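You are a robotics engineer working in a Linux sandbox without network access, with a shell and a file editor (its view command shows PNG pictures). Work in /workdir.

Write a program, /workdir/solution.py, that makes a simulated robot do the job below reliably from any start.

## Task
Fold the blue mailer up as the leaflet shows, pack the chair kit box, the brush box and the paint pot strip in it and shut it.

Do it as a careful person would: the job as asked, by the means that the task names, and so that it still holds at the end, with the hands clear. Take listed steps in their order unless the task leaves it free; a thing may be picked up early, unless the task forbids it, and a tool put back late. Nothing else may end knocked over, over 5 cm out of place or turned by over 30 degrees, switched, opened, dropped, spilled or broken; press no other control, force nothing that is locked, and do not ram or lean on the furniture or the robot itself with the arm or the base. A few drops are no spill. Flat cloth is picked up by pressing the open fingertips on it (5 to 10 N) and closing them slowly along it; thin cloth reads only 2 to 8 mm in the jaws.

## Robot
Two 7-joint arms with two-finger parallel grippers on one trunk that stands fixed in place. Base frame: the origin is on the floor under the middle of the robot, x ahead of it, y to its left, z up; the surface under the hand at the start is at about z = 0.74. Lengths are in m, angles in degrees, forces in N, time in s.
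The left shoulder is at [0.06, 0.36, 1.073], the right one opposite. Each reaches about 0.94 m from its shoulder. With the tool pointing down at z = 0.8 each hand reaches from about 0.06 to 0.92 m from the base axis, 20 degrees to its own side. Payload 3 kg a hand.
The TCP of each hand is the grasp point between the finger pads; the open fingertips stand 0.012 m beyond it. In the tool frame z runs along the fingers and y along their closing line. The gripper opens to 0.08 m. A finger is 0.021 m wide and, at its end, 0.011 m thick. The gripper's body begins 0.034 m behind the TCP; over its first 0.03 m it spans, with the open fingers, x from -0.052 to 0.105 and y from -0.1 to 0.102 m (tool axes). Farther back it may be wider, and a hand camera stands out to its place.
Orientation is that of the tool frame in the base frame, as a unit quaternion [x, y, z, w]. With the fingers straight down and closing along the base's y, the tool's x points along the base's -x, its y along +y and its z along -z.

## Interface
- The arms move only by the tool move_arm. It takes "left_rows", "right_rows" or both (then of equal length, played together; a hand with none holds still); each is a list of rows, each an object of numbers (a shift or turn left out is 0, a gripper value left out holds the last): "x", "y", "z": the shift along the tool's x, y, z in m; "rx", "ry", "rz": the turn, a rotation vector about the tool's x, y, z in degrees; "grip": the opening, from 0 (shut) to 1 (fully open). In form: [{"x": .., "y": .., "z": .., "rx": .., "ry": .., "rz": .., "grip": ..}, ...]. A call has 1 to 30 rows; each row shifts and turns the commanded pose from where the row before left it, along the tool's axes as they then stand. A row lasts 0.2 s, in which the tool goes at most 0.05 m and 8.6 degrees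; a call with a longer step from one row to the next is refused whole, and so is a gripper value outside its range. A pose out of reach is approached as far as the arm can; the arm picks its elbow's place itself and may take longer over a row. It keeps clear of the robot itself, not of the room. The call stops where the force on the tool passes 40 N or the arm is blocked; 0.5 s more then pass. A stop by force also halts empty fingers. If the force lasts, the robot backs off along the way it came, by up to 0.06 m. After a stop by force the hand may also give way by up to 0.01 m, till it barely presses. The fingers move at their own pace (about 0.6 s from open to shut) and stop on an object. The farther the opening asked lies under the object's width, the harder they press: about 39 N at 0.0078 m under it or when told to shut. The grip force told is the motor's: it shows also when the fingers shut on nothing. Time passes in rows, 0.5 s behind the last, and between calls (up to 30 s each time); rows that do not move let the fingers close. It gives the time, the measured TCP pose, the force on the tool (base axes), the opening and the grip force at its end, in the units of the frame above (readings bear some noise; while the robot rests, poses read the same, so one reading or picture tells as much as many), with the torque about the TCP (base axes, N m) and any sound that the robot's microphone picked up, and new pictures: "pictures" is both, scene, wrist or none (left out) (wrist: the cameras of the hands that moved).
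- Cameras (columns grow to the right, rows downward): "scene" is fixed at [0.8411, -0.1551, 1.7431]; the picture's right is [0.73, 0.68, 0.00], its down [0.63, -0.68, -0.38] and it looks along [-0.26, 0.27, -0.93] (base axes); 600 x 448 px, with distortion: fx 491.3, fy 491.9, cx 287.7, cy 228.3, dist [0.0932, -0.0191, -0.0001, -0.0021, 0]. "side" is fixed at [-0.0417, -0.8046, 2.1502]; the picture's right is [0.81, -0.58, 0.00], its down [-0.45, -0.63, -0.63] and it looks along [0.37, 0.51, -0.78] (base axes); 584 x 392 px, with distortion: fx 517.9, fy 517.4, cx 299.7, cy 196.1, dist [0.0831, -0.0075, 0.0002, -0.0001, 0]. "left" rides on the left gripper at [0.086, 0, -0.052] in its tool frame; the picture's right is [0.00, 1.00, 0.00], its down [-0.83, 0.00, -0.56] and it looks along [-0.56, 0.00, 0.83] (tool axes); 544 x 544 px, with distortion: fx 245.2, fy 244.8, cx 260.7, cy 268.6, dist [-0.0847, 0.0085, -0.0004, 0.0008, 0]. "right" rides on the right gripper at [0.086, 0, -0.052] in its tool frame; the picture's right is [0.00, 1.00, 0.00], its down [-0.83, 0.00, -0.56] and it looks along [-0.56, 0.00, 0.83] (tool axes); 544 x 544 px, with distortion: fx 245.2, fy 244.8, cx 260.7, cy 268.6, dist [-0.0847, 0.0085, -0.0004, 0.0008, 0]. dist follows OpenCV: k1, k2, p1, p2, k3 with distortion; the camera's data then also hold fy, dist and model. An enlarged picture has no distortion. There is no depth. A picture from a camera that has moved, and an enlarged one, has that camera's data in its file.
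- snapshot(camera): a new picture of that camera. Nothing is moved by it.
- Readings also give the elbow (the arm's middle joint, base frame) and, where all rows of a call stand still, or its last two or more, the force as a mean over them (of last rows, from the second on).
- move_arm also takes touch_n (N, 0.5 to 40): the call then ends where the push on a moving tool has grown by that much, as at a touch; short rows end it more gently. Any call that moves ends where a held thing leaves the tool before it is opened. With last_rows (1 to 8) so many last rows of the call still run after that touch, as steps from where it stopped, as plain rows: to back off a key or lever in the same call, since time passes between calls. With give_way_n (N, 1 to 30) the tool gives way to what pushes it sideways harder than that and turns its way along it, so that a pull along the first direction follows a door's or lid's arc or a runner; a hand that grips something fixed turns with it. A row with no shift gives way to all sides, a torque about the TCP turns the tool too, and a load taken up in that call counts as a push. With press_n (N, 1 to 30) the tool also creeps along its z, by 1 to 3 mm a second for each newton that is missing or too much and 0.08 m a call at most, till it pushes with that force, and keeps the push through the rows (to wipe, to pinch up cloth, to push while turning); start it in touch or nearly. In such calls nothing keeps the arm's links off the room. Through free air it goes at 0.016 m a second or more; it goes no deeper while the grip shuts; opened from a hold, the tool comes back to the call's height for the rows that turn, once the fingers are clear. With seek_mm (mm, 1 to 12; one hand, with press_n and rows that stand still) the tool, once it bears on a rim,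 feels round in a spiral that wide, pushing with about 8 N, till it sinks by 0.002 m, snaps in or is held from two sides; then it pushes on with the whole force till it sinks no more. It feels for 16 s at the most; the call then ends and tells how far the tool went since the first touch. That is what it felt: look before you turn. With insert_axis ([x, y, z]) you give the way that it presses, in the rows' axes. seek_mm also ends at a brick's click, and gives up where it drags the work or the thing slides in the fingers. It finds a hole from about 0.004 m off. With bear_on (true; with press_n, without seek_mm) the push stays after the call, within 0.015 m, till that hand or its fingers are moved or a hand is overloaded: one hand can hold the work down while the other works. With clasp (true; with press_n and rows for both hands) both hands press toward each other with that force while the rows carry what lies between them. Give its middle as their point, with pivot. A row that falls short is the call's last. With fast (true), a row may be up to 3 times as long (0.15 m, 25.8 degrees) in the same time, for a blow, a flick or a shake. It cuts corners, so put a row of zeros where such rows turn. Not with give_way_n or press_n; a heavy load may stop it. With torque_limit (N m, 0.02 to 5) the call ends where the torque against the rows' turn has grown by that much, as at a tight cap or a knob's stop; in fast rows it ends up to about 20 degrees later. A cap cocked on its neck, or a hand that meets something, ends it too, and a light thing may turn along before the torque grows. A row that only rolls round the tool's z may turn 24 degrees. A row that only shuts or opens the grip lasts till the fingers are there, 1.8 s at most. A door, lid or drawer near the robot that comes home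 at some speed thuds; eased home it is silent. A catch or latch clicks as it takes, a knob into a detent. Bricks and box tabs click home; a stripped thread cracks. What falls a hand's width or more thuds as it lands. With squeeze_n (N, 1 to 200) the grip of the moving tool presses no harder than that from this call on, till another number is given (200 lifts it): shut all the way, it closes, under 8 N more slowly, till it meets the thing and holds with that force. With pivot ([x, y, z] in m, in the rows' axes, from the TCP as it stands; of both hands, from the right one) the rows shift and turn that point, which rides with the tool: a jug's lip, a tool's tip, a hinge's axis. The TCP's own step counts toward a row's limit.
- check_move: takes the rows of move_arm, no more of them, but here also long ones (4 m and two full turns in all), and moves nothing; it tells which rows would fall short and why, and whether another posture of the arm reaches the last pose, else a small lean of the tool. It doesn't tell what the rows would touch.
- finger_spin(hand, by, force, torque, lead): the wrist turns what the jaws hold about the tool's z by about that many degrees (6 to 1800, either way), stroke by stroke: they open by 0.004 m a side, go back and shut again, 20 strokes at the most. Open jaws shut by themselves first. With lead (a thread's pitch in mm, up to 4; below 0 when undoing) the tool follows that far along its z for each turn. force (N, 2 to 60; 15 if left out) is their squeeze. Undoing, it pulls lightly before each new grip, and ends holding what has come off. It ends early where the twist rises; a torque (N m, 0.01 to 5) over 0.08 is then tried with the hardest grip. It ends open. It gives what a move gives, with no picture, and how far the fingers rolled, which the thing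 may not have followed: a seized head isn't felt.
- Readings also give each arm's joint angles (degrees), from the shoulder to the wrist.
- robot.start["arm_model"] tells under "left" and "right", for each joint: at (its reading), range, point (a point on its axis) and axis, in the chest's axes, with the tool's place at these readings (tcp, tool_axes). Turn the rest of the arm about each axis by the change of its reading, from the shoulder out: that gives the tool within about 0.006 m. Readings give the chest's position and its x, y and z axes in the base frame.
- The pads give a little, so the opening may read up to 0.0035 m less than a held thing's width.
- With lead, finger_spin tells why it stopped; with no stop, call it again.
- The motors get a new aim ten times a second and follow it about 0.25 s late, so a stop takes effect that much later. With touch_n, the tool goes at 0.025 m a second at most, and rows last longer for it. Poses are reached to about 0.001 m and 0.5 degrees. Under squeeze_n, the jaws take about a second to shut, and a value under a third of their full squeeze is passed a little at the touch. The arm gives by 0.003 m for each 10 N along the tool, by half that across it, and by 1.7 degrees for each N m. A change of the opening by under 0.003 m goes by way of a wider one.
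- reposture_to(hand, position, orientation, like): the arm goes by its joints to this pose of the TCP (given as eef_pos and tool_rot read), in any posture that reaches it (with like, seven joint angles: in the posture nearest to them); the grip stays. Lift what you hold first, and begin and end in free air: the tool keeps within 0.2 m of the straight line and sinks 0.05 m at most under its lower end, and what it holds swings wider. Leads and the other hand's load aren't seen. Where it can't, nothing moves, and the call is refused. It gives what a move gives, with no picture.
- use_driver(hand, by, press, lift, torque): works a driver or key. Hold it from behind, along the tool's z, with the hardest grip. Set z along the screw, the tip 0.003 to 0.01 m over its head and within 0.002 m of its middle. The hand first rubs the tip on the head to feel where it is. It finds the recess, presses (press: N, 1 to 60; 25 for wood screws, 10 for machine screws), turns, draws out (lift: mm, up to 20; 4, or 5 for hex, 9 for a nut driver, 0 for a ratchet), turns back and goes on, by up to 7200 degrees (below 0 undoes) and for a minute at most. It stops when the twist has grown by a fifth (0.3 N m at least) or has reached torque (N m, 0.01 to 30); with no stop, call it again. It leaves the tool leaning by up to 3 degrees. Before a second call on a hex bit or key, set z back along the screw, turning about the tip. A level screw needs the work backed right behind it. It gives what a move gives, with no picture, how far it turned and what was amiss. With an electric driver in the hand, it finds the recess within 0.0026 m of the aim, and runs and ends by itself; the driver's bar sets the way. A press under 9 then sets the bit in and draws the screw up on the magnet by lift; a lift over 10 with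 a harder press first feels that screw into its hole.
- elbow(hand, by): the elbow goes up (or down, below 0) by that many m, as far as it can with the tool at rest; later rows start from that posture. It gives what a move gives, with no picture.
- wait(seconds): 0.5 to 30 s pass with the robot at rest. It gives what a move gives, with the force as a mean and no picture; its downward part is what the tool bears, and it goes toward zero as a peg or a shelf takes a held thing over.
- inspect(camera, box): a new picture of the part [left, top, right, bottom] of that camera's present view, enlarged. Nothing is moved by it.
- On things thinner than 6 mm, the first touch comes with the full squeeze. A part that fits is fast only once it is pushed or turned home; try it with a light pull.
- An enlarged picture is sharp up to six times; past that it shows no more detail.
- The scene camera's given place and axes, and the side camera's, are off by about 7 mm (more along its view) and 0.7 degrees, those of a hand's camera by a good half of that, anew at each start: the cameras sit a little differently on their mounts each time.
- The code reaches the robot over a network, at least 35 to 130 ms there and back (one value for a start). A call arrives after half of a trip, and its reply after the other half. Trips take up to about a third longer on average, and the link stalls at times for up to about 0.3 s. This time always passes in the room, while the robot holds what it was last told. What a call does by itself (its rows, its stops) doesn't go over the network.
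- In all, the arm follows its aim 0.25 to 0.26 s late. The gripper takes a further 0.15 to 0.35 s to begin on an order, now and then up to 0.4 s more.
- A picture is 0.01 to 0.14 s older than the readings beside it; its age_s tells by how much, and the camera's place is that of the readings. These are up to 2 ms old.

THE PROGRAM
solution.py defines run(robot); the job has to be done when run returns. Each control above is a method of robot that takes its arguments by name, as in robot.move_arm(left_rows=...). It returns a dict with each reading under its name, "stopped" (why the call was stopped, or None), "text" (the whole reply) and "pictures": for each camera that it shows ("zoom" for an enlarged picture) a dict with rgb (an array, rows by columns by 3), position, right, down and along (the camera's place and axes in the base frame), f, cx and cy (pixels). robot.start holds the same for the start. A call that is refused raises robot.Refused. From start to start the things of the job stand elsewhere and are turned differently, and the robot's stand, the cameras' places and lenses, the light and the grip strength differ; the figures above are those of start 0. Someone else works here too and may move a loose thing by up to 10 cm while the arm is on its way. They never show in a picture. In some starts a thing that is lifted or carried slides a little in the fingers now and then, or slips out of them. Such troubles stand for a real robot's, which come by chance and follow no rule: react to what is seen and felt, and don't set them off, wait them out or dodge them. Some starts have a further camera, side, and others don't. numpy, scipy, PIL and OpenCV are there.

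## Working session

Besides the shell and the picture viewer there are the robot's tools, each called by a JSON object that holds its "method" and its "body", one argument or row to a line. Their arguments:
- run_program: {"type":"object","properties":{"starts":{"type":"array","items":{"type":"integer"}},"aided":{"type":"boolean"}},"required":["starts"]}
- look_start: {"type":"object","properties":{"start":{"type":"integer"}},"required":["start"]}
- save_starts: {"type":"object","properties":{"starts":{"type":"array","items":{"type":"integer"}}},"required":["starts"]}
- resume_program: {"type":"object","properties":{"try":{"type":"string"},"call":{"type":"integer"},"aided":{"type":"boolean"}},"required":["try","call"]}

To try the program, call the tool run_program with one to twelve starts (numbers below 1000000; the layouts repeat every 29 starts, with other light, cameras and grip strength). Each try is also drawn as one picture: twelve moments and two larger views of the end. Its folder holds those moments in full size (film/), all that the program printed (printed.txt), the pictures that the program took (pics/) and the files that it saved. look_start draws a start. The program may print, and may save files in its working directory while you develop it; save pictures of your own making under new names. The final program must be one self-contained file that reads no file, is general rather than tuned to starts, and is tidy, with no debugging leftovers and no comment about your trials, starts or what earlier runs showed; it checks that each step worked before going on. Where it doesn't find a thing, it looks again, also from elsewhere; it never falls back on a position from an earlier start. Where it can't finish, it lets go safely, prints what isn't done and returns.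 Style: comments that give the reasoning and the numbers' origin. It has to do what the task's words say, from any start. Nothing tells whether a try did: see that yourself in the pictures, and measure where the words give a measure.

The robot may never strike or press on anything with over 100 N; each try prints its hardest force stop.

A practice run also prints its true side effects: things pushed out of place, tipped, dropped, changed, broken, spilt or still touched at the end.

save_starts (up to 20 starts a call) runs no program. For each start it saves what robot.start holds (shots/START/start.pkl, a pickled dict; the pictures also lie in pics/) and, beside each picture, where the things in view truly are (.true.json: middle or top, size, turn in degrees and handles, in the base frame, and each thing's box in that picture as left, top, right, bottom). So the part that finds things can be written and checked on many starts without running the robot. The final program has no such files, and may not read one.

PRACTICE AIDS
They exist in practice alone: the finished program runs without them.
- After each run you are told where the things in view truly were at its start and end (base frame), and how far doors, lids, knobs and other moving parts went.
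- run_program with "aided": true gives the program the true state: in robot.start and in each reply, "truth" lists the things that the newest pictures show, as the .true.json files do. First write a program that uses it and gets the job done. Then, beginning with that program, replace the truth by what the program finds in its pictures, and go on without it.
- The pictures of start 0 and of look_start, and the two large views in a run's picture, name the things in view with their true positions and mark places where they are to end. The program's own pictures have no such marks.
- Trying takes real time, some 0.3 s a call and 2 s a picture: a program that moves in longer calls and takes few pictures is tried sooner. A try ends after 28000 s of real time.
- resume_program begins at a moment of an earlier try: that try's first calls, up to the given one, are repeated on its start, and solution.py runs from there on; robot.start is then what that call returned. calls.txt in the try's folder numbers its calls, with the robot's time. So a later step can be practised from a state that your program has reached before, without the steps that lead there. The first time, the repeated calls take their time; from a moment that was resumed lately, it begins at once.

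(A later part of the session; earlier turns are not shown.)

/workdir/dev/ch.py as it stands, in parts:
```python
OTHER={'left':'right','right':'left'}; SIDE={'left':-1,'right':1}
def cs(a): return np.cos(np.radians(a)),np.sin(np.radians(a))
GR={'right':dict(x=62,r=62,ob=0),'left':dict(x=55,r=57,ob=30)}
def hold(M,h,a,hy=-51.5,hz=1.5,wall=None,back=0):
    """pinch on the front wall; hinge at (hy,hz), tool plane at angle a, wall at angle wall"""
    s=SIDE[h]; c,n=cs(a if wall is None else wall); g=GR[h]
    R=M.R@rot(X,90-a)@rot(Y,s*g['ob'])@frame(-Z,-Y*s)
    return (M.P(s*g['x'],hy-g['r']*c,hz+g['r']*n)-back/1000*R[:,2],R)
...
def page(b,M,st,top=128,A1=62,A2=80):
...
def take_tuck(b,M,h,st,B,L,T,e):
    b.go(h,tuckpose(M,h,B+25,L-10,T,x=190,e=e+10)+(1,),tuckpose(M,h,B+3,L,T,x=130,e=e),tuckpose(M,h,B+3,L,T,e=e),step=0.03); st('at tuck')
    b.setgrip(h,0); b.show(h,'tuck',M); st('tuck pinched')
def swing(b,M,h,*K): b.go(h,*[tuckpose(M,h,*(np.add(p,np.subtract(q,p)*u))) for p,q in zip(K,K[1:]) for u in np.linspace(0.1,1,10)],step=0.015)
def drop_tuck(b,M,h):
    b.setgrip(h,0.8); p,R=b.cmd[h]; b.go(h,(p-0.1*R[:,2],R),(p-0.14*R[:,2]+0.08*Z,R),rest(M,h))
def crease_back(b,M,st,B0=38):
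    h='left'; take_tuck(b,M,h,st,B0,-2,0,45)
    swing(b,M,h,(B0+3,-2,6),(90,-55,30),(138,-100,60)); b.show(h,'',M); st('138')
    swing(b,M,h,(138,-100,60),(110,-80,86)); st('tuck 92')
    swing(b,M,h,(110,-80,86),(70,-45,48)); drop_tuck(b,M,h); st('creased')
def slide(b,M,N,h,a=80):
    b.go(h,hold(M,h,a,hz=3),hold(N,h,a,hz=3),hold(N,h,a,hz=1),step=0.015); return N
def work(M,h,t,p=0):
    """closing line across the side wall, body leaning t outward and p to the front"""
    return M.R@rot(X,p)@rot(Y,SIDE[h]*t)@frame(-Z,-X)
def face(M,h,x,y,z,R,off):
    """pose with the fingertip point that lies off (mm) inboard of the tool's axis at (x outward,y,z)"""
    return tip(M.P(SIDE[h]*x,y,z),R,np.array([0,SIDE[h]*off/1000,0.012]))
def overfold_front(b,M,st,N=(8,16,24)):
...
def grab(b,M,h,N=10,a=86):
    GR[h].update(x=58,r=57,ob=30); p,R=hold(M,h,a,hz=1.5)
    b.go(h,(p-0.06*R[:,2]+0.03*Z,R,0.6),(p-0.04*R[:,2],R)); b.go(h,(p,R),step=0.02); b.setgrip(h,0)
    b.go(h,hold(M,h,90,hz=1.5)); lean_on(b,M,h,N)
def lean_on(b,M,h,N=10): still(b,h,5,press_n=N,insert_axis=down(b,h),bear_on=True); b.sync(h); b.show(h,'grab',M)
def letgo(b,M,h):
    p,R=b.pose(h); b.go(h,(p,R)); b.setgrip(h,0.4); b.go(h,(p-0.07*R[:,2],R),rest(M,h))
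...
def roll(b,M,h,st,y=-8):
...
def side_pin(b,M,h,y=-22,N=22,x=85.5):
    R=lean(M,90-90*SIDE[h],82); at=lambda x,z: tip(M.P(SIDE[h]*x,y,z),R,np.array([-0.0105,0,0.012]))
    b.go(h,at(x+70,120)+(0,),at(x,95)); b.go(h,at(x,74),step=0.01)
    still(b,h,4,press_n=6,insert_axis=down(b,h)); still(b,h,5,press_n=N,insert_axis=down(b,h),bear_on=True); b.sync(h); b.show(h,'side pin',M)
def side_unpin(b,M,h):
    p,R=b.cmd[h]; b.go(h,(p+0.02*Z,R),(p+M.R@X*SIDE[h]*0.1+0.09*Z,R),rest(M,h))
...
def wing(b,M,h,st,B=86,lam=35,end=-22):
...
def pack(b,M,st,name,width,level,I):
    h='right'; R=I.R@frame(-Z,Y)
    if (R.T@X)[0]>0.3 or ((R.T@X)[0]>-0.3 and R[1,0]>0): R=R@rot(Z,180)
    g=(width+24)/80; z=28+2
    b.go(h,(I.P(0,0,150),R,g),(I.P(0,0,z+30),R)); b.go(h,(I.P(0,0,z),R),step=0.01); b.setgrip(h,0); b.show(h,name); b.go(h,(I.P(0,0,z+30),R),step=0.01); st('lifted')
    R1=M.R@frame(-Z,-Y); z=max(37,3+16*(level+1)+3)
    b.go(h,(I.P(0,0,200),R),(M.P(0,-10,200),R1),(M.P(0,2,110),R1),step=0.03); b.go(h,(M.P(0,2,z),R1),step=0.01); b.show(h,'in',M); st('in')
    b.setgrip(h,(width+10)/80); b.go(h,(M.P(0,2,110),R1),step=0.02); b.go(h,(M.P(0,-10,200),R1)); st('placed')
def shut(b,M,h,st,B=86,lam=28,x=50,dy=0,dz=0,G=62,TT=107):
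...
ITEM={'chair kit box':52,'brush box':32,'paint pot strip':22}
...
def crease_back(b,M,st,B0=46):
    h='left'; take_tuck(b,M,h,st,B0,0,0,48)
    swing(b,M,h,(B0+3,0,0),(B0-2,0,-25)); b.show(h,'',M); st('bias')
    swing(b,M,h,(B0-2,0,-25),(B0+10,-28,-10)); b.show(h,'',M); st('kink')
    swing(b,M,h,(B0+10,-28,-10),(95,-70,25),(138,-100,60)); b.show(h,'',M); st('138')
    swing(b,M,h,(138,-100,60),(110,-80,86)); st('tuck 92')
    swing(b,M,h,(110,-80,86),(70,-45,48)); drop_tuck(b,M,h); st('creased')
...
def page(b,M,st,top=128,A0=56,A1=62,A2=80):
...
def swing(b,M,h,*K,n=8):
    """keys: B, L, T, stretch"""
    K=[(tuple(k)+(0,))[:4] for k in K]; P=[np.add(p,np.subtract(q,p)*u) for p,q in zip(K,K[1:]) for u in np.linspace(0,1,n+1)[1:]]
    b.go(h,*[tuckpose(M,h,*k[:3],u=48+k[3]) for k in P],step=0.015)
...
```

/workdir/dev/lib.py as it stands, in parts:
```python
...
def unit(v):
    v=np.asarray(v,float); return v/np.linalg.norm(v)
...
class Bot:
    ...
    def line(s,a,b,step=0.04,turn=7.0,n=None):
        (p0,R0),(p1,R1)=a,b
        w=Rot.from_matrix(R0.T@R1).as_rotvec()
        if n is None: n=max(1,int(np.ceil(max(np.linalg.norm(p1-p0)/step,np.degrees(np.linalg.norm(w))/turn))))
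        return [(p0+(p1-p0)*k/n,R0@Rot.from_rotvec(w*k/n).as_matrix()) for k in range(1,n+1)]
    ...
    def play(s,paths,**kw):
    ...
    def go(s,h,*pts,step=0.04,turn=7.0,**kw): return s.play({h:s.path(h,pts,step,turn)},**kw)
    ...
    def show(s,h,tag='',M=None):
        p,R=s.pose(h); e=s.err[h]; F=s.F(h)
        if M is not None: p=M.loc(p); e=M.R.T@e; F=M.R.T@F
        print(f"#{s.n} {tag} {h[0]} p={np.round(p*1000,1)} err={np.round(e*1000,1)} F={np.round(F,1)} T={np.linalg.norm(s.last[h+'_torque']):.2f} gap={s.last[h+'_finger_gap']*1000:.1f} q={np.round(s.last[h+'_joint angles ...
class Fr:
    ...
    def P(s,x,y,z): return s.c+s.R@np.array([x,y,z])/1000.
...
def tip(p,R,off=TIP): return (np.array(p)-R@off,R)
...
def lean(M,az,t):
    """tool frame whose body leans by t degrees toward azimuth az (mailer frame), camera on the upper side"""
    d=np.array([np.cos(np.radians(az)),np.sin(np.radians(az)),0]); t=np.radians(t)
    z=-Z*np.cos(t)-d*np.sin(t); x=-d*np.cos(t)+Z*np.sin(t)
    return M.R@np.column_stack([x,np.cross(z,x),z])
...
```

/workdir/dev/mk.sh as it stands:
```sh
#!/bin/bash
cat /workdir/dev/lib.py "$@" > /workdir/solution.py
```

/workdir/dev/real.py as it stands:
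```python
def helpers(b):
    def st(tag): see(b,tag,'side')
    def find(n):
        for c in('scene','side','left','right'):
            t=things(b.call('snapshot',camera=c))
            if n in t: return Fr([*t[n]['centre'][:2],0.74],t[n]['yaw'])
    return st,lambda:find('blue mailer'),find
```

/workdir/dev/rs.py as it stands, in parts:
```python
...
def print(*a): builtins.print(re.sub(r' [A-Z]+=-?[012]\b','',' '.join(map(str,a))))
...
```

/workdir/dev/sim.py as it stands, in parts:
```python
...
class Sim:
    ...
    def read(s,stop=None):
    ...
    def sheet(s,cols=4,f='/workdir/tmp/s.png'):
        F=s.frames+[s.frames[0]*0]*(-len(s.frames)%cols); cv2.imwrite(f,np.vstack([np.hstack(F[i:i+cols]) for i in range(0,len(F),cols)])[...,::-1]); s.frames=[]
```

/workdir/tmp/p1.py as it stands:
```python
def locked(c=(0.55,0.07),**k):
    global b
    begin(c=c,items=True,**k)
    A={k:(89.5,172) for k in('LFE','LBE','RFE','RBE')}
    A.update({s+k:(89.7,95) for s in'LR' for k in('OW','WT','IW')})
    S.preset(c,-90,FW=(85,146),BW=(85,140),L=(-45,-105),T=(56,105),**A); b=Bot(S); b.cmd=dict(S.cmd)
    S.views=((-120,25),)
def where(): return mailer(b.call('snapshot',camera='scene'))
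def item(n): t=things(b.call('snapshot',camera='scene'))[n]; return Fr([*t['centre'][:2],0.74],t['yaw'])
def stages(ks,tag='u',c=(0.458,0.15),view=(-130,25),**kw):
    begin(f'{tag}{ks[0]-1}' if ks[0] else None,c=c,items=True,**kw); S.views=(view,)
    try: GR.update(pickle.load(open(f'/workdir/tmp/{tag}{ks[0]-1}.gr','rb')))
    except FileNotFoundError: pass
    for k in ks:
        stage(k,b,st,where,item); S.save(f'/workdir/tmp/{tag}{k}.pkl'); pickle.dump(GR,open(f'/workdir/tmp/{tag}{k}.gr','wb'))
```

```bash
cd /workdir; dev/lg 1 230
```

```text
/workdir/runs/051_start25
#1  l p=[-59.8 144.9 192. ] err=[ 0.2  2.1 -1.4] F=[-0.6  0.6 -0.8] T=0.31 gap=2.4 q=[-8, 46, 3, 93, 83, 93, 91]
   [2] bias: BW=71 FW=80 L=-4 RLW=0 TF=-28 | [0.565, 0.15, 0.743] yaw -91.0 tilt 1
#3  l p=[-59.8 138.7 188.1] err=[0.2 2.4 9. ] F=[-1.8  6.6 17.6] T=0.34 gap=2.4 q=[-8, 45, 3, 95, 83, 92, 91]
   [4] kink: BW=83 FW=78 L=-16 RLW=0 TF=-28 | [0.565, 0.15, 0.741] yaw -91.0 tilt 0
#5  l p=[-60.4  90.6 159.5] err=[-0.4  0.5  4.9] F=[0.5 2.3 5.9] T=0.18 gap=2.5 q=[-10, 43, 4, 104, 82, 91, 46]
   [6] 138: BW=136 FW=78 LBE=-2 L=-95 RBE=-2 RWT=0 TF=35 | [0.564, 0.15, 0.741] yaw -91.0 tilt 0
#7  l p=[-60.2 108.8 141.2] err=[-0.2 -0.3  2. ] F=[-0.3  2.1  2.5] T=0.35 gap=2.5 q=[-9, 48, 4, 99, 82, 92, 20]
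   [8] tuck 92: BW=114 FW=78 LLW=-2 L=-94 ROW=0 TF=84 | [0.564, 0.15, 0.741] yaw -91.0 tilt 0
   [12] creased: BW=63 FW=78 L=-47 RLW=0 | [0.564, 0.15, 0.741] yaw -91.0 tilt 0
STAGE 1 66
#20 pin l p=[-146.9   -9.8   17.9] err=[-1.9  0.2  6.7] F=[-0.  -1.7 25.3] T=0.10 gap=0.2 q=[4, 29, 1, 132, 64, 32, 36]
   [24] before: BW=62 FW=45 LLW=1 ROW=0 | [0.551, 0.129, 0.742] yaw -90.0 tilt 0
#29 24 r p=[ 44.4 -17.6  42. ] err=[0.6 2.1 0.2] F=[ 3.7 -6.2 19.2] T=0.17 gap=0.0 q=[23, 42, 19, 109, -9, 22, 44]
   [30] 24: BW=62 FW=148 LFE=-24 RBE=-1 RFE=-24 | [0.552, 0.129, 0.741] yaw -89.0 tilt 0
   [33] over: BW=62 FW=83 LFE=-8 LWT=1 RFE=-8 | [0.552, 0.129, 0.742] yaw -89.0 tilt 0
#38 grab r p=[ 58.  -51.3  58.3] err=[-0.   0.2 -0.2] F=[0.1 0.2 7.6] T=0.27 gap=2.8 q=[-6, 49, 43, 122, -32, 7, -37]
   [40] repinched: BW=62 FW=90 LFE=-8 L=-47 RFE=-8 RWT=0 | [0.552, 0.129, 0.741] yaw -90.0 tilt 0
{'right': {'x': 58, 'r': 57, 'ob': 30}, 'left': {'x': 55, 'r': 57, 'ob': 30}}
STAGE 2 93
#44 ear l p=[-72.6  52.2  44.9] err=[-0.4 -0.1 -0.1] F=[-2.4  0.6 -0.6] T=0.04 gap=0.2 q=[8, 32, 6, 122, 43, 28, -25]
   [45] ear held: BW=53 FW=90 LBE=145 LFE=-8 L=-55 RFE=-8 | [0.554, 0.126, 0.741] yaw -92.0 tilt 0
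   [48] ear: FW=90 LBE=74 LFE=-8 LWT=1 RFE=-8 | [0.553, 0.127, 0.742] yaw -91.0 tilt 0
#51 ear l p=[-72.7 -33.1  46.8] err=[-0.5  1.5  1.8] F=[-0.6  0.9  0.2] T=0.04 gap=0.2 q=[9, 23, 10, 137, 55, 21, -35]
   [52] ear held: BW=53 FW=90 LBE=74 LFE=172 RBE=-1 RFE=-8 | [0.553, 0.128, 0.741] yaw -90.0 tilt 0
   [55] ear: BW=53 FW=90 LBE=74 LFE=89 RBE=-1 RFE=-8 | [0.553, 0.128, 0.741] yaw -90.0 tilt 0
   [59] under: BW=52 FW=90 LFE=89 LIW=3 LWT=4 RFE=-8 | [0.552, 0.118, 0.743] yaw -90.0 tilt 1
   [61] ramp: BW=52 FW=90 LBE=74 LFE=89 LIW=22 LOW=7 LWT=33 RFE=-8 | [0.551, 0.118, 0.742] yaw -90.0 tilt 1
#63 grab r p=[ 59.4 -51.   57.6] err=[ 1.4  0.5 -0.4] F=[ 3.3 -1.3  9.8] T=0.20 gap=2.7 q=[-7, 50, 43, 122, -32, 6, -38]
   [64] lowered: BW=52 FW=90 LBE=74 LFE=89 LIW=22 LWT=65 RFE=-8 | [0.553, 0.126, 0.741] yaw -90.0 tilt 0
   [66] upright: BW=52 FW=90 LBE=74 LFE=89 LIW=7 LWT=36 RFE=-8 | [0.553, 0.126, 0.741] yaw -90.0 tilt 0
   [68] over: BW=52 FW=90 LBE=74 LFE=89 LIW=7 LWT=36 RFE=-8 | [0.553, 0.126, 0.741] yaw -90.0 tilt 0
   [70] raised: BW=52 FW=90 LBE=74 LFE=89 LIW=7 LWT=36 RFE=-8 | [0.553, 0.126, 0.741] yaw -90.0 tilt 0
{'right': {'x': 58, 'r': 57, 'ob': 30}, 'left': {'x': 55, 'r': 57, 'ob': 30}}
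```

```bash
cd /workdir; grep -n "def " dev/ch_old.py | cut -c1-150; sed -n '/^def raise_side/,/^def /p' dev/ch_old.py; sed -n '/^def rock/,/^def /p' dev/ch_old.py
```

```text
2:def cs(a): return np.cos(np.radians(a)),np.sin(np.radians(a))
4:def hold(M,h,a,hy=-51.5,hz=1.5,wall=None,back=0):
9:def park(b,h):
11:def low(p,R):
14:def down(b,h): return [float(v) for v in b.cmd[h][1].T@-Z]
15:def pin(b,h,M,x,y,az,t,N):
23:def unpin(b,h):
25:def seat(b,M,h,N=5,a=90):
29:def fork(b,M,st):
37:def backwall(b,M,E,st,BE=92,PH=56):
40:    def link(t):
53:def pivot(b,M,h,ob):
56:def work(M,h,t,p=0):
59:def face(M,h,x,y,z,R,off):
62:def ear(b,M,h,e,st,lam=0,top=170,z=38,rho=30,t=22,p=0):
64:    def at(a,up=0):
71:def tilt(M,h,f,a=90):
74:def tipped(y,z,f):
76:def raise_side(b,M,h,st,dx=0,dz=0,F=32,t=48):
78:    def on(x,z,f=F,y=-32): return tip(M.P(SIDE[h]*(x+dx),*np.add(tipped(y,z,f),(0,dz))),R,np.array([0.0105,0,0.012]))
81:    def lift(a,f,r=104): return on(88+r*cs(a)[0],1.5+r*cs(a)[1],f,-32+a*0.2)
89:def roll(b,M,h,st,dx=0,dz=0):
90:    def at(x,z,t,g): return face(M,h,x+dx,-3,z+dz,work(M,h,t),-g/2)+(g/80,)
97:def lidpt(B,L,v,n=0):
100:def lift_lid(b,M,h,st,L=-35,t=62,top=100):
102:    def at(B,x=108,n=-20): return tip(M.P(SIDE[h]*x,*lidpt(B,L,52,n)),R)
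106:def overfold_front(b,M,st,N=20):
110:    def at(a,k=0):
119:def tuckpose(M,h,B,L,T=0,x=58,u=44,e=None):
122:def take_tuck(b,M,h,st,B0,L0,B1=94,L1=-24,T1=22):
127:def straddle(M,h,x,z,t,g,y=-3): return face(M,h,x,y,z,work(M,h,t),-g/2)+(g/80,)
128:def roll(b,M,h,st,y=-14):
139:def side_pin(b,M,h,y=-22,N=22,x=84.5):
143:def side_unpin(b,M,h):
145:def wingpose(M,h,B,lam,a,n,phi,gap=0,v=52,off=None):
150:def wing(b,M,h,st,B=84,lam=35,end=-15):
156:    def push(w,l,phi,g=26): c,s=cs(w); return W(l,38*c+1.5*s,38*s-1.5*c,phi,g,off=0)
162:def grab(b,M,h,N=12,a=87):
166:def letgo(b,M,h):
168:def wing(b,M,h,st,B=86,lam=35,end=-22):
174:    def push(w,l,phi,g=20):
182:def wing(b,M,h,st,B=86,lam=35,end=-22):
195:def wing(b,M,h,st,B=86,lam=35,end=-22):
206:def shut(b,M,h,st,B=86,lam=28,x=6):
208:    def at(yb,z,g): return tip(M.P(SIDE[h]*x,yb-g/2,z),R)+(g/80,)
209:    def behind(l,dz,dy): y,z=lidpt(B,l-B,99.5); return at(y+dy,z+dz,80)
210:    def ridge(e,T,D,B=89):
222:def shut(b,M,h,st,B=86,lam=28,x=50,dy=0,dz=0):
223:    def pose(P,psi,g,x=x,t=90): return tip(M.P(SIDE[h]*x,P[0]+dy,P[1]+dz),M.R@rot(X,psi-180)@M.R.T@lean(M,90-90*SIDE[h],t))+(g/80,)
224:    def under(l,psi,n=-15,**k): return pose(lidpt(B,l-B,76,n),psi,0,**k)
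225:    def jaws(A,psi,g): c,s=cs(psi); return pose(np.add(A,(g/2*c+10.5*s,g/2*s-10.5*c)),psi,g)
226:    def ridge(e,T,u,w=24,B=89):
240:def shut(b,M,h,st,B=86,lam=28,x=50,dy=0,dz=0,G=46):
241:    def pose(P,psi,g,x=x,t=90): return tip(M.P(SIDE[h]*x,P[0]+dy,P[1]+dz),M.R@rot(X,psi-180)@M.R.T@lean(M,90-90*SIDE[h],t))+(g/80,)
242:    def under(l,psi,n=-15,**k): return pose(lidpt(B,l-B,76,n),psi,0,**k)
243:    def jaws(e,w,psi,g=G): c,s=cs(psi); return pose(np.add(lidpt(89,91-e,99.5-w,-1.5),(g/2*c+10.5*s,g/2*s-10.5*c)),psi,g)
244:    def ridge(e,T,w): return jaws(e,w,180-e+T-np.degrees(np.arcsin(((w+1.5*np.tan(np.radians(T/2)))*cs(T)[1])/G)))
255:def shut(b,M,h,st,B=86,lam=28,x=50,dy=0,dz=0,G=62,TT=110):
256:    def pose(P,psi,g,x=x,t=90): return tip(M.P(SIDE[h]*x,P[0]+dy,P[1]+dz),M.R@rot(X,psi-180)@M.R.T@lean(M,90-90*SIDE[h],t))+(g/80,)
257:    def under(l,psi,n=-15,**k): return pose(lidpt(B,l-B,76,n),psi,0,**k)
258:    def jaws(e,w,psi,g=G): c,s=cs(psi); return pose(np.add(lidpt(89,91-e,99.5-w,-1.5),(g/2*c+10.5*s,g/2*s-10.5*c)),psi,g)
259:    def ridge(e,T,u):
273:def page(b,M,st,top=120,A1=70,r=62):
def raise_side(b,M,h,st,dx=0,dz=0,F=32,t=48):
    o=OTHER[h]; R=lean(M,90-90*SIDE[h],t)
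    def on(x,z,f=F,y=-32): return tip(M.P(SIDE[h]*(x+dx),*np.add(tipped(y,z,f),(0,dz))),R,np.array([0.0105,0,0.012]))
    p=on(250,-16); b.go(h,(p[0]+0.12*Z,p[1],0),p)
    b.play({o:[tilt(M,o,f) for f in np.linspace(3,F,8)]}); b.go(h,on(214,-16),step=0.012); st('under')
    def lift(a,f,r=104): return on(88+r*cs(a)[0],1.5+r*cs(a)[1],f,-32+a*0.2)
    b.go(h,on(205,5),lift(19,F),step=0.008); st('ramp')
    b.play({h:[lift(a,f) for a,f in zip(np.linspace(22,50,10),np.linspace(F*.9,0,10))],o:[tilt(M,o,f,90-(F-f)/4) for f in np.linspace(F*.9,0,10)]}); st('lowered')
    b.play({h:[lift(a,0) for a in np.linspace(57,97,7)]}); b.play({o:[hold(M,o,a,hz=0.5) for a in np.linspace(85,91,3)]}); st('upright')
    b.go(h,on(60,94,0,-12),on(50,80,0,-12),step=0.008); st('over')
    b.go(h,on(70,105,0,-12),on(130,112,0,-12),on(190,110,0,-12),on(210,150,0,-12),step=0.02); st('raised')
# outer pad's end: x outward, z; lean; gap
ROLL=np.array([(200,85,40,56),(165,55,42,56),(135,32,45,56),(113,44,45,54),(100,50,45,54),(90,52,45,54),(90,52,35,50),(90,50,25,44),(90,45,15,38),(90,38,7,30),(90,35,2,20),(90,34,0,11)],float)
def roll(b,M,h,st,dx=0,dz=0):
```

View /workdir/runs/051_start25/film.png

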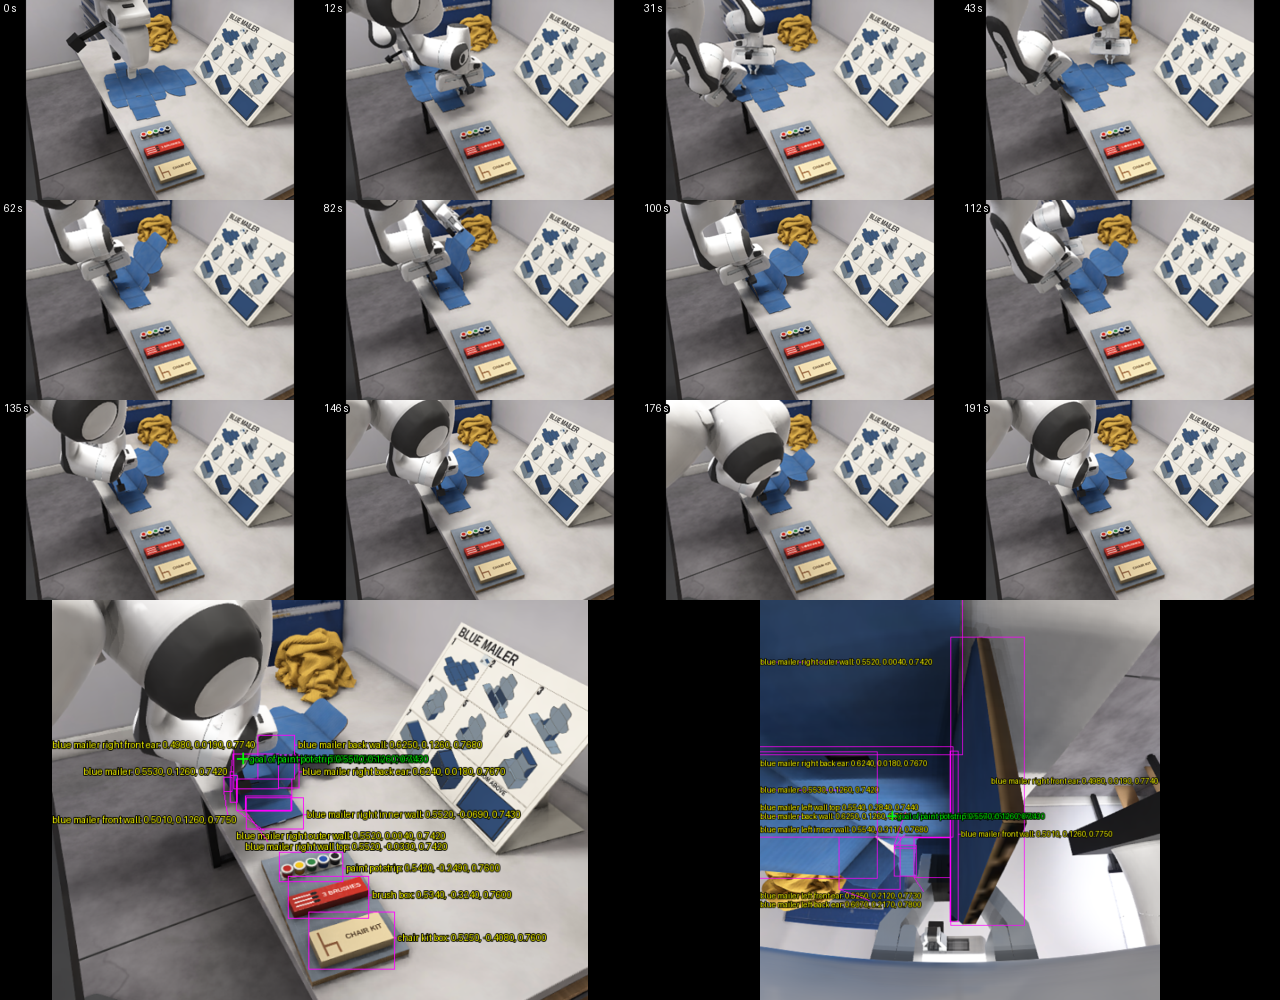

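```bash
cd /workdir; for r in 034 035 037 038 039 040 041 042 043 044 045; do echo == $r; cat runs/${r}_start25/log.txt 2>/dev/null | grep -E "ear held|ear:|under|ramp|lowered|upright|over|raised|seated|rolled|left done|back up" | sed -E 's/ [A-Z]+=-?[01]( |$)/ /g; s/ [A-Z]+=-?[01]( |$)/ /g' | cut -c1-160; done; sed -n '/^def tilt/,/^def raise_side/p' dev/ch_old.py
```

```text
== 034
   [4] under: BW=60 FW=56 LFE=86 RBE=0 ROW=2 | [0.545, 0.071, 0.773] yaw -90.0 tilt 34
   [7] ramp: BW=60 FW=56 LBE=78 LFE=86 LIW=8 LOW=17 LWT=9 ROW=2 | [0.545, 0.071, 0.773] yaw -90.0 tilt 34
   [10] lowered: BW=60 FW=79 LBE=78 LFE=86 LIW=6 LOW=43 LWT=7 ROW=2 | [0.539, 0.07, 0.746] yaw -90.0 tilt 3
   [14] upright: BW=60 FW=88 LBE=90 LFE=94 LIW=9 LOW=90 LWT=12 ROW=2 | [0.539, 0.07, 0.745] yaw -90.0 tilt 2
   [16] over: BW=60 FW=90 LBE=89 LFE=90 LIW=38 LOW=90 LWT=72 RWT=1 | [0.539, 0.068, 0.743] yaw -90.0 tilt 1
   [19] raised: BW=60 FW=89 LFE=86 LIW=20 LOW=49 LWT=43 ROW=0 | [0.538, 0.068, 0.743] yaw -90.0 tilt 1
   [41] rolled: BW=60 FW=89 LBE=78 LFE=86 LIW=59 LOW=50 LWT=46 RWT=1 | [0.539, 0.069, 0.744] yaw -90.0 tilt 2
== 035
   [18] rolled: BW=60 FW=90 LBE=89 LFE=90 LIW=109 LOW=90 LWT=69 RWT=1 | [0.538, 0.068, 0.743] yaw -90.0 tilt 1
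== 037
   [10] under wing: BW=59 FW=77 LBE=88 LFE=89 LIW=72 LOW=88 LWT=70 L=-39 | [0.53, 0.07, 0.742] yaw -90.0 tilt 0
== 038
   [21] over: BW=60 FW=82 LFE=-6 LWT=2 RFE=-6 | [0.541, 0.069, 0.742] yaw -90.0 tilt 0
   [29] ear held: BW=53 FW=90 LBE=149 LFE=-6 LLW=-2 L=-44 RFE=-6 | [0.543, 0.068, 0.741] yaw -90.0 tilt 0
   [32] ear: FW=90 LBE=76 LFE=-6 LLW=-2 RFE=-6 | [0.542, 0.069, 0.741] yaw -90.0 tilt 0
   [36] ear held: BW=54 FW=90 LBE=76 LFE=172 RBE=-1 RFE=-6 | [0.541, 0.069, 0.742] yaw -89.0 tilt 0
   [39] ear: BW=55 FW=90 LBE=76 LFE=89 RBE=-1 RFE=-6 | [0.542, 0.069, 0.742] yaw -90.0 tilt 0
   [43] under: BW=56 FW=62 LFE=89 RBE=-1 RFE=-6 | [0.55, 0.067, 0.77] yaw -90.0 tilt 28
   [45] ramp: BW=56 FW=66 LBE=76 LFE=89 LIW=15 LOW=9 LWT=31 RFE=-6 | [0.552, 0.062, 0.769] yaw -90.0 tilt 25
   [47] lowered: BW=57 FW=82 LBE=76 LFE=89 LIW=9 LOW=41 LWT=23 RFE=-6 | [0.541, 0.068, 0.742] yaw -90.0 tilt 0
   [50] upright: BW=57 FW=90 LBE=88 LFE=89 LIW=7 LOW=88 LWT=20 RFE=-6 | [0.541, 0.068, 0.741] yaw -90.0 tilt 0
   [52] over: BW=57 FW=90 LBE=82 LFE=89 LIW=54 LOW=78 LWT=61 RFE=-6 | [0.541, 0.067, 0.741] yaw -90.0 tilt 0
   [54] raised: BW=57 FW=90 LFE=89 LIW=25 LOW=46 LWT=29 RFE=-6 | [0.541, 0.068, 0.742] yaw -90.0 tilt 0
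== 039
   [11] back up: BW=93 LBE=88 LFE=89 LIW=30 LOW=40 LWT=25 L=-36 ROW=2 TF=39 | [0.507, 0.069, 0.744] yaw -90.0 tilt 2
   [37] rolled: BW=81 FW=82 LBE=79 LFE=89 LIW=71 LLW=-2 LOW=51 LWT=32 L=-24 TF=40 | [0.492, 0.068, 0.743] yaw -90.0 tilt 1
== 040
   [10] back up: BW=90 LBE=85 LFE=89 LIW=30 LOW=40 LWT=25 L=-21 TF=24 | [0.531, 0.067, 0.742] yaw -90.0 tilt 0
== 041
   [18] rolled: BW=90 FW=82 LBE=90 LFE=89 LIW=102 LOW=90 LWT=77 L=-23 TF=25 | [0.53, 0.067, 0.742] yaw -90.0 tilt 0
== 042
== 043
== 044
== 045
def tilt(M,h,f,a=90):
    """holder pose with the base tipped up about its back edge"""
    return hold(M,h,a,51.5-103*cs(f)[0],0.5+103*cs(f)[1])
def tipped(y,z,f):
    c,s=cs(f); return 51.5-(51.5-y)*c+z*s,(51.5-y)*s+z*c
def raise_side(b,M,h,st,dx=0,dz=0,F=32,t=48):
```

```bash
cd /workdir
cat >> dev/ch.py <<'E'
def ear(b,M,h,e,st,B=(90,90),top=171,zmin=38,rho=33,t=20,p=0,g=44):
    R=work(M,h,t,p)
    def on(x,y,z): return face(M,h,x,e*y,z,R,g/2+5.5)
    def at(a,up=0):
        c,s=cs(a); C,S=cs(np.interp(a,(90,top),B)); d=np.interp(a,(50,95),(57,28)); n=rho*s-1.5*c
        u=unit([s,c*S]); k=5.5*abs(u[0])+10.5*abs(u[1])
        return on(85+rho*c+1.5*s+k*u[0],51.5+d*C-n*S+k*u[1],max(zmin,1.5+28*S+(n if a>90 else 0)*C)+up)
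    y=51.5+64*cs(B[0])[0]+26
    b.go(h,on(165,y,130)+(g/80,),on(165,y,zmin+4)); b.go(h,on(120,y,zmin+4),at(0),step=0.012)
    b.play({h:[at(a) for a in np.linspace(10,top,17)]}); b.show(h,'ear',M); st('ear held')
    b.play({h:[at(a) for a in np.arange(top-15,60,-15)]}); b.go(h,at(66,55),step=0.025); st('ear')
def tipped(y,z,f):
    c,s=cs(f); return 51.5-(51.5-y)*c+z*s,(51.5-y)*s+z*c
def raise_side(b,M,h,st,F=30,kappa=0,t=50):
    o=OTHER[h]; R=lean(M,90-90*SIDE[h],t)
    def on(x,y,z): return tip(M.P(SIDE[h]*x,y,z),R,np.array([0.0105,0,0.012]))
    def lift(a,f,r=108):
        y,z=tipped(np.interp(a,(30,70),(-27,-1)),r*cs(a)[1],f); return on(88+r*cs(a)[0],y-11,z)
    holder=lambda f: hold(M,o,90+kappa*f,*tipped(-51.5,1.0,f))
    p=on(202,tipped(-27,0,F)[0]-11,19)[0]
    b.go(h,(p-0.1*R[:,2]+0.03*Z,R,0),(p-0.06*R[:,2],R))
    b.play({o:[holder(f) for f in np.linspace(0,F,8)]}); b.go(h,(p,R),step=0.012); st('under')
    b.play({h:b.line(b.cmd[h],lift(0,F,112),n=3)+[lift(a,F) for a in np.linspace(5,30,6)]}); st('ramp')
    K=list(zip(np.linspace(33,55,8),np.linspace(F*.9,0,8)))
    b.play({h:[lift(a,f) for a,f in K],o:[holder(f) for a,f in K]}); lean_on(b,M,o); st('lowered')
    b.play({h:[lift(a,0,104) for a in np.linspace(61,97,7)]}); st('upright')
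    b.go(h,on(60,-12,94),on(50,-12,80),step=0.008); st('over')
    b.go(h,on(70,-12,105),on(130,-12,112),on(190,-12,110),on(210,-12,150),step=0.02); st('raised')
def stage(k,b,st,where,item,xc=0.54):
    L,R='left','right'; M=where()
    if k==0:
        M=page(b,M,st); crease_back(b,M,st); M=slide(b,M,Fr([max(xc,M.c[0]),M.c[1],0.74],-90),R)
    if k==1: overfold_front(b,M,st)
    if k==2: ear(b,M,L,1,st,B=(62,46),zmin=28); ear(b,M,L,-1,st); raise_side(b,M,L,st)
    if k==3:
        letgo(b,M,R); st('free'); M=where(); take_tuck(b,M,R,st,54,-47,45,55); swing(b,M,R,(57,-47,45),(94,-35,30)); st('back up')
        M=where(); roll(b,M,L,st); swing(b,M,R,(94,-35,30),(86,-40,45)); drop_tuck(b,M,R); st('left done')
    if k==4: grab(b,M,L); M=where(); ear(b,M,R,1,st,B=(87,84),p=10); ear(b,M,R,-1,st); raise_side(b,M,R,st,26,1)
    if k==5: roll(b,M,R,st)
    if k==6: wing(b,M,R,st,lam=45); letgo(b,M,L); M=where(); grab(b,M,R); wing(b,M,L,st,lam=30); letgo(b,M,R)
    if k==7:
        side_pin(b,M,L)
        for i,(n,w) in enumerate(ITEM.items()): pack(b,where(),st,n,w,i,item(n))
    if k==8: shut(b,M,R,st); side_unpin(b,M,L); st('end')
E
cat > dev/e27.py <<'E'
def run(robot):
    b=Bot(robot); st,where,item=helpers(b); GR['right'].update(x=58,r=57,ob=30); n0=93
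    for k in (2,3): print('STAGE',k,b.n+n0); stage(k,b,st,where,item)
E
dev/mk.sh dev/ch.py dev/real.py dev/e27.py; tail -1 runs/051_start25/calls.txt
time python3 dev/rs.py <<'E' | dev/f | tail -32
exec(open('/workdir/tmp/p1.py').read()); stages([0,1,2],c=(0.534,0.15)); S.frames=S.frames[-12:]; S.sheet(4)
E
```

```text
123 191.2 s snapshot
   [37] at tuck: BW=46 FW=80 | [0.559, 0.1498, 0.7415] yaw -90.1 tilt 0 Rt/FW:27 peak 1 
#38 tuck l p=[-59.9 189.3 165.7] err=[ 0.1 -0.1 -0.2] F=[ 0.2 -1.2 -1.3].02 gap=0.2 q=[-14, 55, 12, 82, 78, 88, 84]
   [39] tuck pinched: BW=50 FW=80 | [0.5591, 0.1498, 0.7415] yaw -90.1 tilt 0 Lt/tuck:30 Rt/FW:27 peak 2 
#40  l p=[-60.  143.1 193.4] err=[0.  0.3 0. ] F=[ 0.2  0.7 -1.2].19 gap=2.4 q=[-17, 45, 14, 96, 78, 87, 91]
   [41] bias: BW=74 FW=80 L=-4 T=-30 | [0.5585, 0.1497, 0.7415] yaw -89.8 tilt 0 Ls/tuck:1 Lt/tuck:67 Rt/FW:28 peak 6 
#42  l p=[-60.1 136.5 180.2] err=[-0.1  0.3  1.1] F=[-0.3  2.6  5.5].08 gap=0.6 q=[-17, 46, 14, 97, 78, 87, 89]
   [43] kink: BW=89 FW=79 L=-31 T=-18 | [0.5579, 0.1498, 0.7415] yaw -89.8 tilt 0 Lt/tuck:68 Rt/FW:29 peak 10 
#44  l p=[-60.2  90.  155.8] err=[-0.2 -0.   1.2] F=[-0.4  1.6  4.7].16 gap=-0.0 q=[-20, 43, 17, 106, 77, 85, 45]
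   [45] 138: BW=129 FW=80 LBE=-5 L=-88 RBE=-5 T=37 | [0.5575, 0.1498, 0.7415] yaw -89.7 tilt 0 Lt/tuck:37 Rt/FW:28 peak 7 
#46  l p=[-60.2 109.  140.1] err=[-0.2 -0.1  0.9] F=[-0.6  2.2  3.8].14 gap=0.2 q=[-22, 48, 19, 101, 75, 83, 19]
   [47] tuck 92: BW=110 FW=80 LLW=-16 L=-88 T=83 | [0.5575, 0.1496, 0.7414] yaw -90.0 tilt 0 Lcyl/LLW:7 Lt/tuck:49 Rt/FW:27 peak 5 
   [51] creased: BW=52 FW=80 L=-37 T=41 | [0.5581, 0.1497, 0.7415] yaw -90.1 tilt 0 Lcyl/LLW:6 Lt/tuck:49 Rt/FW:28 peak 4 
#59 pin l p=[-146.2  -10.    18.5] err=[-1.4 -0.   6.8] F=[ 1.2 -0.  25. ].06 gap=-0.0 q=[-10, 31, 13, 131, 54, 29, 40]
   [63] before: BW=50 FW=39 L=-37 T=41 | [0.5568, 0.1497, 0.7415] yaw -90.5 tilt 0 Lt/LOW:13 Rt/FW:27 peak 26 {'low left': 29}
#68 24 r p=[ 44.8 -11.1  16.9] err=[  0.3   4.1 -10.3] F=[-2.6 -8.1 22.4].17 gap=-0.0 q=[30, 48, 14, 101, -2, 24, 40]
   [69] 24: BW=50 FW=180 LFE=-46 L=-38 RFE=-46 T=40 | [0.5607, 0.1503, 0.7415] yaw -89.1 tilt 0 5 Lt/LOW:135 Rt/FW:18 Rt/base:13 peak 23 {'low left': 30, 'armgap': 20, 'low right': 20}
   [72] over: BW=49 FW=95 LFE=-17 L=-37 RFE=-17 T=40 | [0.5606, 0.1499, 0.7415] yaw -89.0 tilt 0 4 Lt/LOW:134 Rt/FW:3 peak 21 {'armgap': 24, 'low left': 30}
#77 grab r p=[ 57.8 -51.2  58.8] err=[-0.2  0.3  0.3] F=[-4.5  2.   9.9].20 gap=2.8 q=[2, 47, 39, 119, -12, 6, -51]
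   [79] repinched: BW=48 FW=90 LFE=-16 L=-37 RFE=-16 T=39 | [0.5582, 0.149, 0.7415] yaw -89.8 tilt 0 Lt/LOW:14 Rt/FW:27 peak 24 {'low left': 30, 'low right': 38}
#83 ear l p=[-85.3  54.9  30.2] err=[-0.2 -0.1  0.3] F=[-1.  -0.5  0.9].03 gap=43.9 q=[-5, 35, 16, 122, 28, 24, -18]
   [84] ear held: BW=34 FW=90 LBE=156 LFE=-16 L=-39 RFE=-16 T=39 | [0.5579, 0.1475, 0.7415] yaw -90.3 tilt 0 Lbody/LLW:1 Ls/LBE:32 Lt/LBE:16 Rt/FW:27 peak 35 {'low right': 37, 'low left': 26, 'armgap': 56}
   [87] ear: BW=39 FW=90 LBE=82 LFE=-16 L=-39 RFE=-16 T=39 | [0.5579, 0.1476, 0.7415] yaw -90.3 tilt 0 Lt/LBE:2 Rt/FW:27 peak 1 {'armgap': 61, 'low left': 26, 'low right': 37}
#90 ear l p=[-84.5 -33.5  39.9] err=[-0.1  0.3  0. ] F=[-0.7  1.4  0.1].04 gap=43.9 q=[-6, 25, 19, 139, 41, 17, -28]
   [91] ear held: BW=40 FW=90 LBE=81 LFE=170 L=-39 RFE=-16 T=39 | [0.5577, 0.1481, 0.7415] yaw -90.0 tilt 0 Lt/LFE:3 Rt/FW:27 peak 3 {'low right': 36, 'low left': 36, 'armgap': 52}
   [94] ear: BW=40 FW=90 LBE=81 L=-39 RFE=-16 T=39 | [0.5576, 0.1481, 0.7415] yaw -90.0 tilt 0 Lt/LFE:2 Rt/FW:27 peak 1 {'armgap': 58, 'low left': 36, 'low right': 37}
   [98] under: BW=47 FW=68 LBE=81 LOW=5 L=-38 RFE=-16 T=39 | [0.5671, 0.1408, 0.7686] yaw -89.1 tilt 23 Ls/LIW:9 Rt/FW:27 peak 10 {'low right': 36, 'low left': 23}
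   [100] ramp: BW=46 FW=67 LBE=81 LIW=11 LOW=25 LWT=13 L=-38 RFE=-16 T=39 | [0.569, 0.1415, 0.768] yaw -90.5 tilt 24 Ls/LIW:8 Lt/LIW:1 Rt/FW:27 peak 8 {'low left': 29}
#102 grab r p=[ 58.5 -51.4  56.9] err=[ 0.1  0.  -1.7] F=[-0.7  0.   9.9].10 gap=2.8 q=[7, 45, 37, 120, 7, 6, -66]
   [103] lowered: BW=47 FW=90 LBE=81 LIW=9 LOW=48 LWT=11 L=-38 RFE=-16 T=39 | [0.5585, 0.1467, 0.7415] yaw -89.9 tilt 0 Lt/LIW:2 Rt/FW:27 peak 10 {'low right': 36}
   [105] upright: BW=47 FW=90 LIW=9 LWT=12 L=-38 RFE=-16 T=39 | [0.5586, 0.1466, 0.7415] yaw -89.9 tilt 0 Lt/LIW:2 Rt/FW:26 peak 2 {'low right': 36}
   [107] over: BW=46 FW=90 LIW=13 LWT=95 L=-38 RFE=-16 T=39 | [0.5585, 0.1461, 0.7415] yaw -89.9 tilt 0 Lt/LIW:4 Rt/FW:26 peak 6 {'low right': 36}
   [109] raised: BW=46 FW=90 LBE=82 LOW=43 LWT=49 L=-38 RFE=-16 T=38 | [0.5585, 0.1462, 0.7415] yaw -89.9 tilt 0 Lt/LIW:1 Rt/FW:26 peak 3 {'low right': 36}
real	1m4.999s
user	1m4.591s
sys	0m0.206s
```

{"method": "resume_program", "body": {
  "try": "051_start25",
  "call": 93,
  "aided": true
}}

```text
start 25: the program ran to its end; ended at 263 s after 84 calls; force stops 0; side effects: none; picture: runs/052_start25/film.png
truly, at the start (base frame, m): blue mailer middle [0.596, 0.073, 0.741], turned -99.0 degrees; chair kit box middle [0.525, -0.408, 0.76], turned -6.0 degrees; blue mailer inside top [0.6, 0.073, 0.743], turned -99.0 degrees; brush box middle [0.534, -0.324, 0.76], turned -6.0 degrees; paint pot strip middle [0.542, -0.249, 0.76], turned -6.0 degrees; blue mailer left back ear middle [0.694, 0.167, 0.741], turned to 0.0 degrees (shut 90.0, open 0.0); blue mailer left outer wall middle [0.614, 0.194, 0.741], turned to -0.0 degrees (shut 90.0, open 0.0); blue mailer back wall middle [0.68, 0.061, 0.741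], turned to -0.0 degrees (shut 90.0, open 0.0); blue mailer left wall top middle [0.619, 0.231, 0.741], turned to -0.0 degrees (shut 90.0, open 0.0); blue mailer left front ear middle [0.529, 0.192, 0.741], turned to -0.0 degrees (shut 90.0, open 0.0); blue mailer left inner wall middle [0.625, 0.266, 0.741], turned to -0.0 degrees (shut 90.0, open 0.0); blue mailer left lid wing middle [0.777, 0.149, 0.741], turned to 0.0 degrees (shut 90.0, open 0.0); blue mailer front wall middle [0.512, 0.086, 0.741], turned to 0.0 degrees (shut 90.0, open 0.0); blue mailer lid middle [0.762, 0.048, 0.741], turned to -0.0 degrees (shut 90.0, open 0.0); blue mailer right back ear middle [0.662, -0.045, 0.741], turned to 0.0 degrees (shut 90.0, open 0.0); blue mailer right outer wall middle [0.578, -0.047, 0.741], turned to -0.0 degrees (shut 90.0, open 0.0)
truly, at the end (base frame, m): blue mailer middle [0.51, 0.121, 0.741], turned -92.0 degrees; chair kit box middle [0.525, -0.408, 0.76], turned -6.0 degrees; blue mailer inside top [0.514, 0.121, 0.743], turned -92.0 degrees; brush box middle [0.534, -0.324, 0.76], turned -6.0 degrees; paint pot strip middle [0.542, -0.249, 0.76], turned -6.0 degrees; blue mailer left wall top middle [0.514, 0.254, 0.795], turned to 48.2 degrees (shut 90.0, open 0.0); blue mailer left inner wall middle [0.513, 0.224, 0.813], turned to 56.2 degrees (shut 90.0, open 0.0); blue mailer right inner wall middle [0.504, -0.073, 0.742], turned to 0.0 degrees (shut 90.0, open 0.0); blue mailer right wall top middle [0.505, -0.037, 0.742], turned to 0.1 degrees (shut 90.0, open 0.0); blue mailer right lid wing middle [0.634, 0.016, 0.818], turned to 0.1 degrees (shut 90.0, open 0.0); blue mailer left outer wall middle [0.513, 0.232, 0.767], turned to 48.4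 degrees (shut 90.0, open 0.0); blue mailer right front ear middle [0.448, 0.016, 0.773], turned to -7.5 degrees (shut 90.0, open 0.0); blue mailer right back ear middle [0.573, 0.012, 0.77], turned to -1.2 degrees (shut 90.0, open 0.0); blue mailer left front ear middle [0.479, 0.208, 0.776], turned to 88.3 degrees (shut 90.0, open 0.0); blue mailer left lid wing middle [0.641, 0.219, 0.819], turned to 0.8 degrees (shut 90.0, open 0.0); blue mailer left back ear middle [0.558, 0.207, 0.78], turned to 83.4 degrees (shut 90.0, open 0.0)
truly, parts that move: blue mailer left back ear turns from 90 (shut) to 0 (open) degrees: 0 at the start, -1.7 to 161.9 on the way, 83.4 at the end; blue mailer left outer wall turns from 90 (shut) to 0 (open) degrees: -0 at the start, -0.1 to 90.4 on the way, 48.4 at the end; blue mailer back wall turns from 90 (shut) to 0 (open) degrees: -0 at the start, -0 to 136.7 on the way, 73.7 at the end; blue mailer left wall top turns from 90 (shut) to 0 (open) degrees: -0 at the start, -1.2 to 84.9 on the way, 48.2 at the end; blue mailer left front ear turns from 90 (shut) to 0 (open) degrees: -0 at the start, -23.4 to 172 on the way, 88.3 at the end; blue mailer left inner wall turns from 90 (shut) to 0 (open) degrees: -0 at the start, -1.1 to 101 on the way, 56.2 at the end; blue mailer left lid wing turns from 90 (shut) to 0 (open) degrees: 0 at the start, -1.6 to 1.2 on the way, 0.8 at the end; blue mailer front wall turns from 90 (shut) to 0 (open) degrees: 0 at the start, 0 to 147.8 on the way, 82.3 at the end
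```

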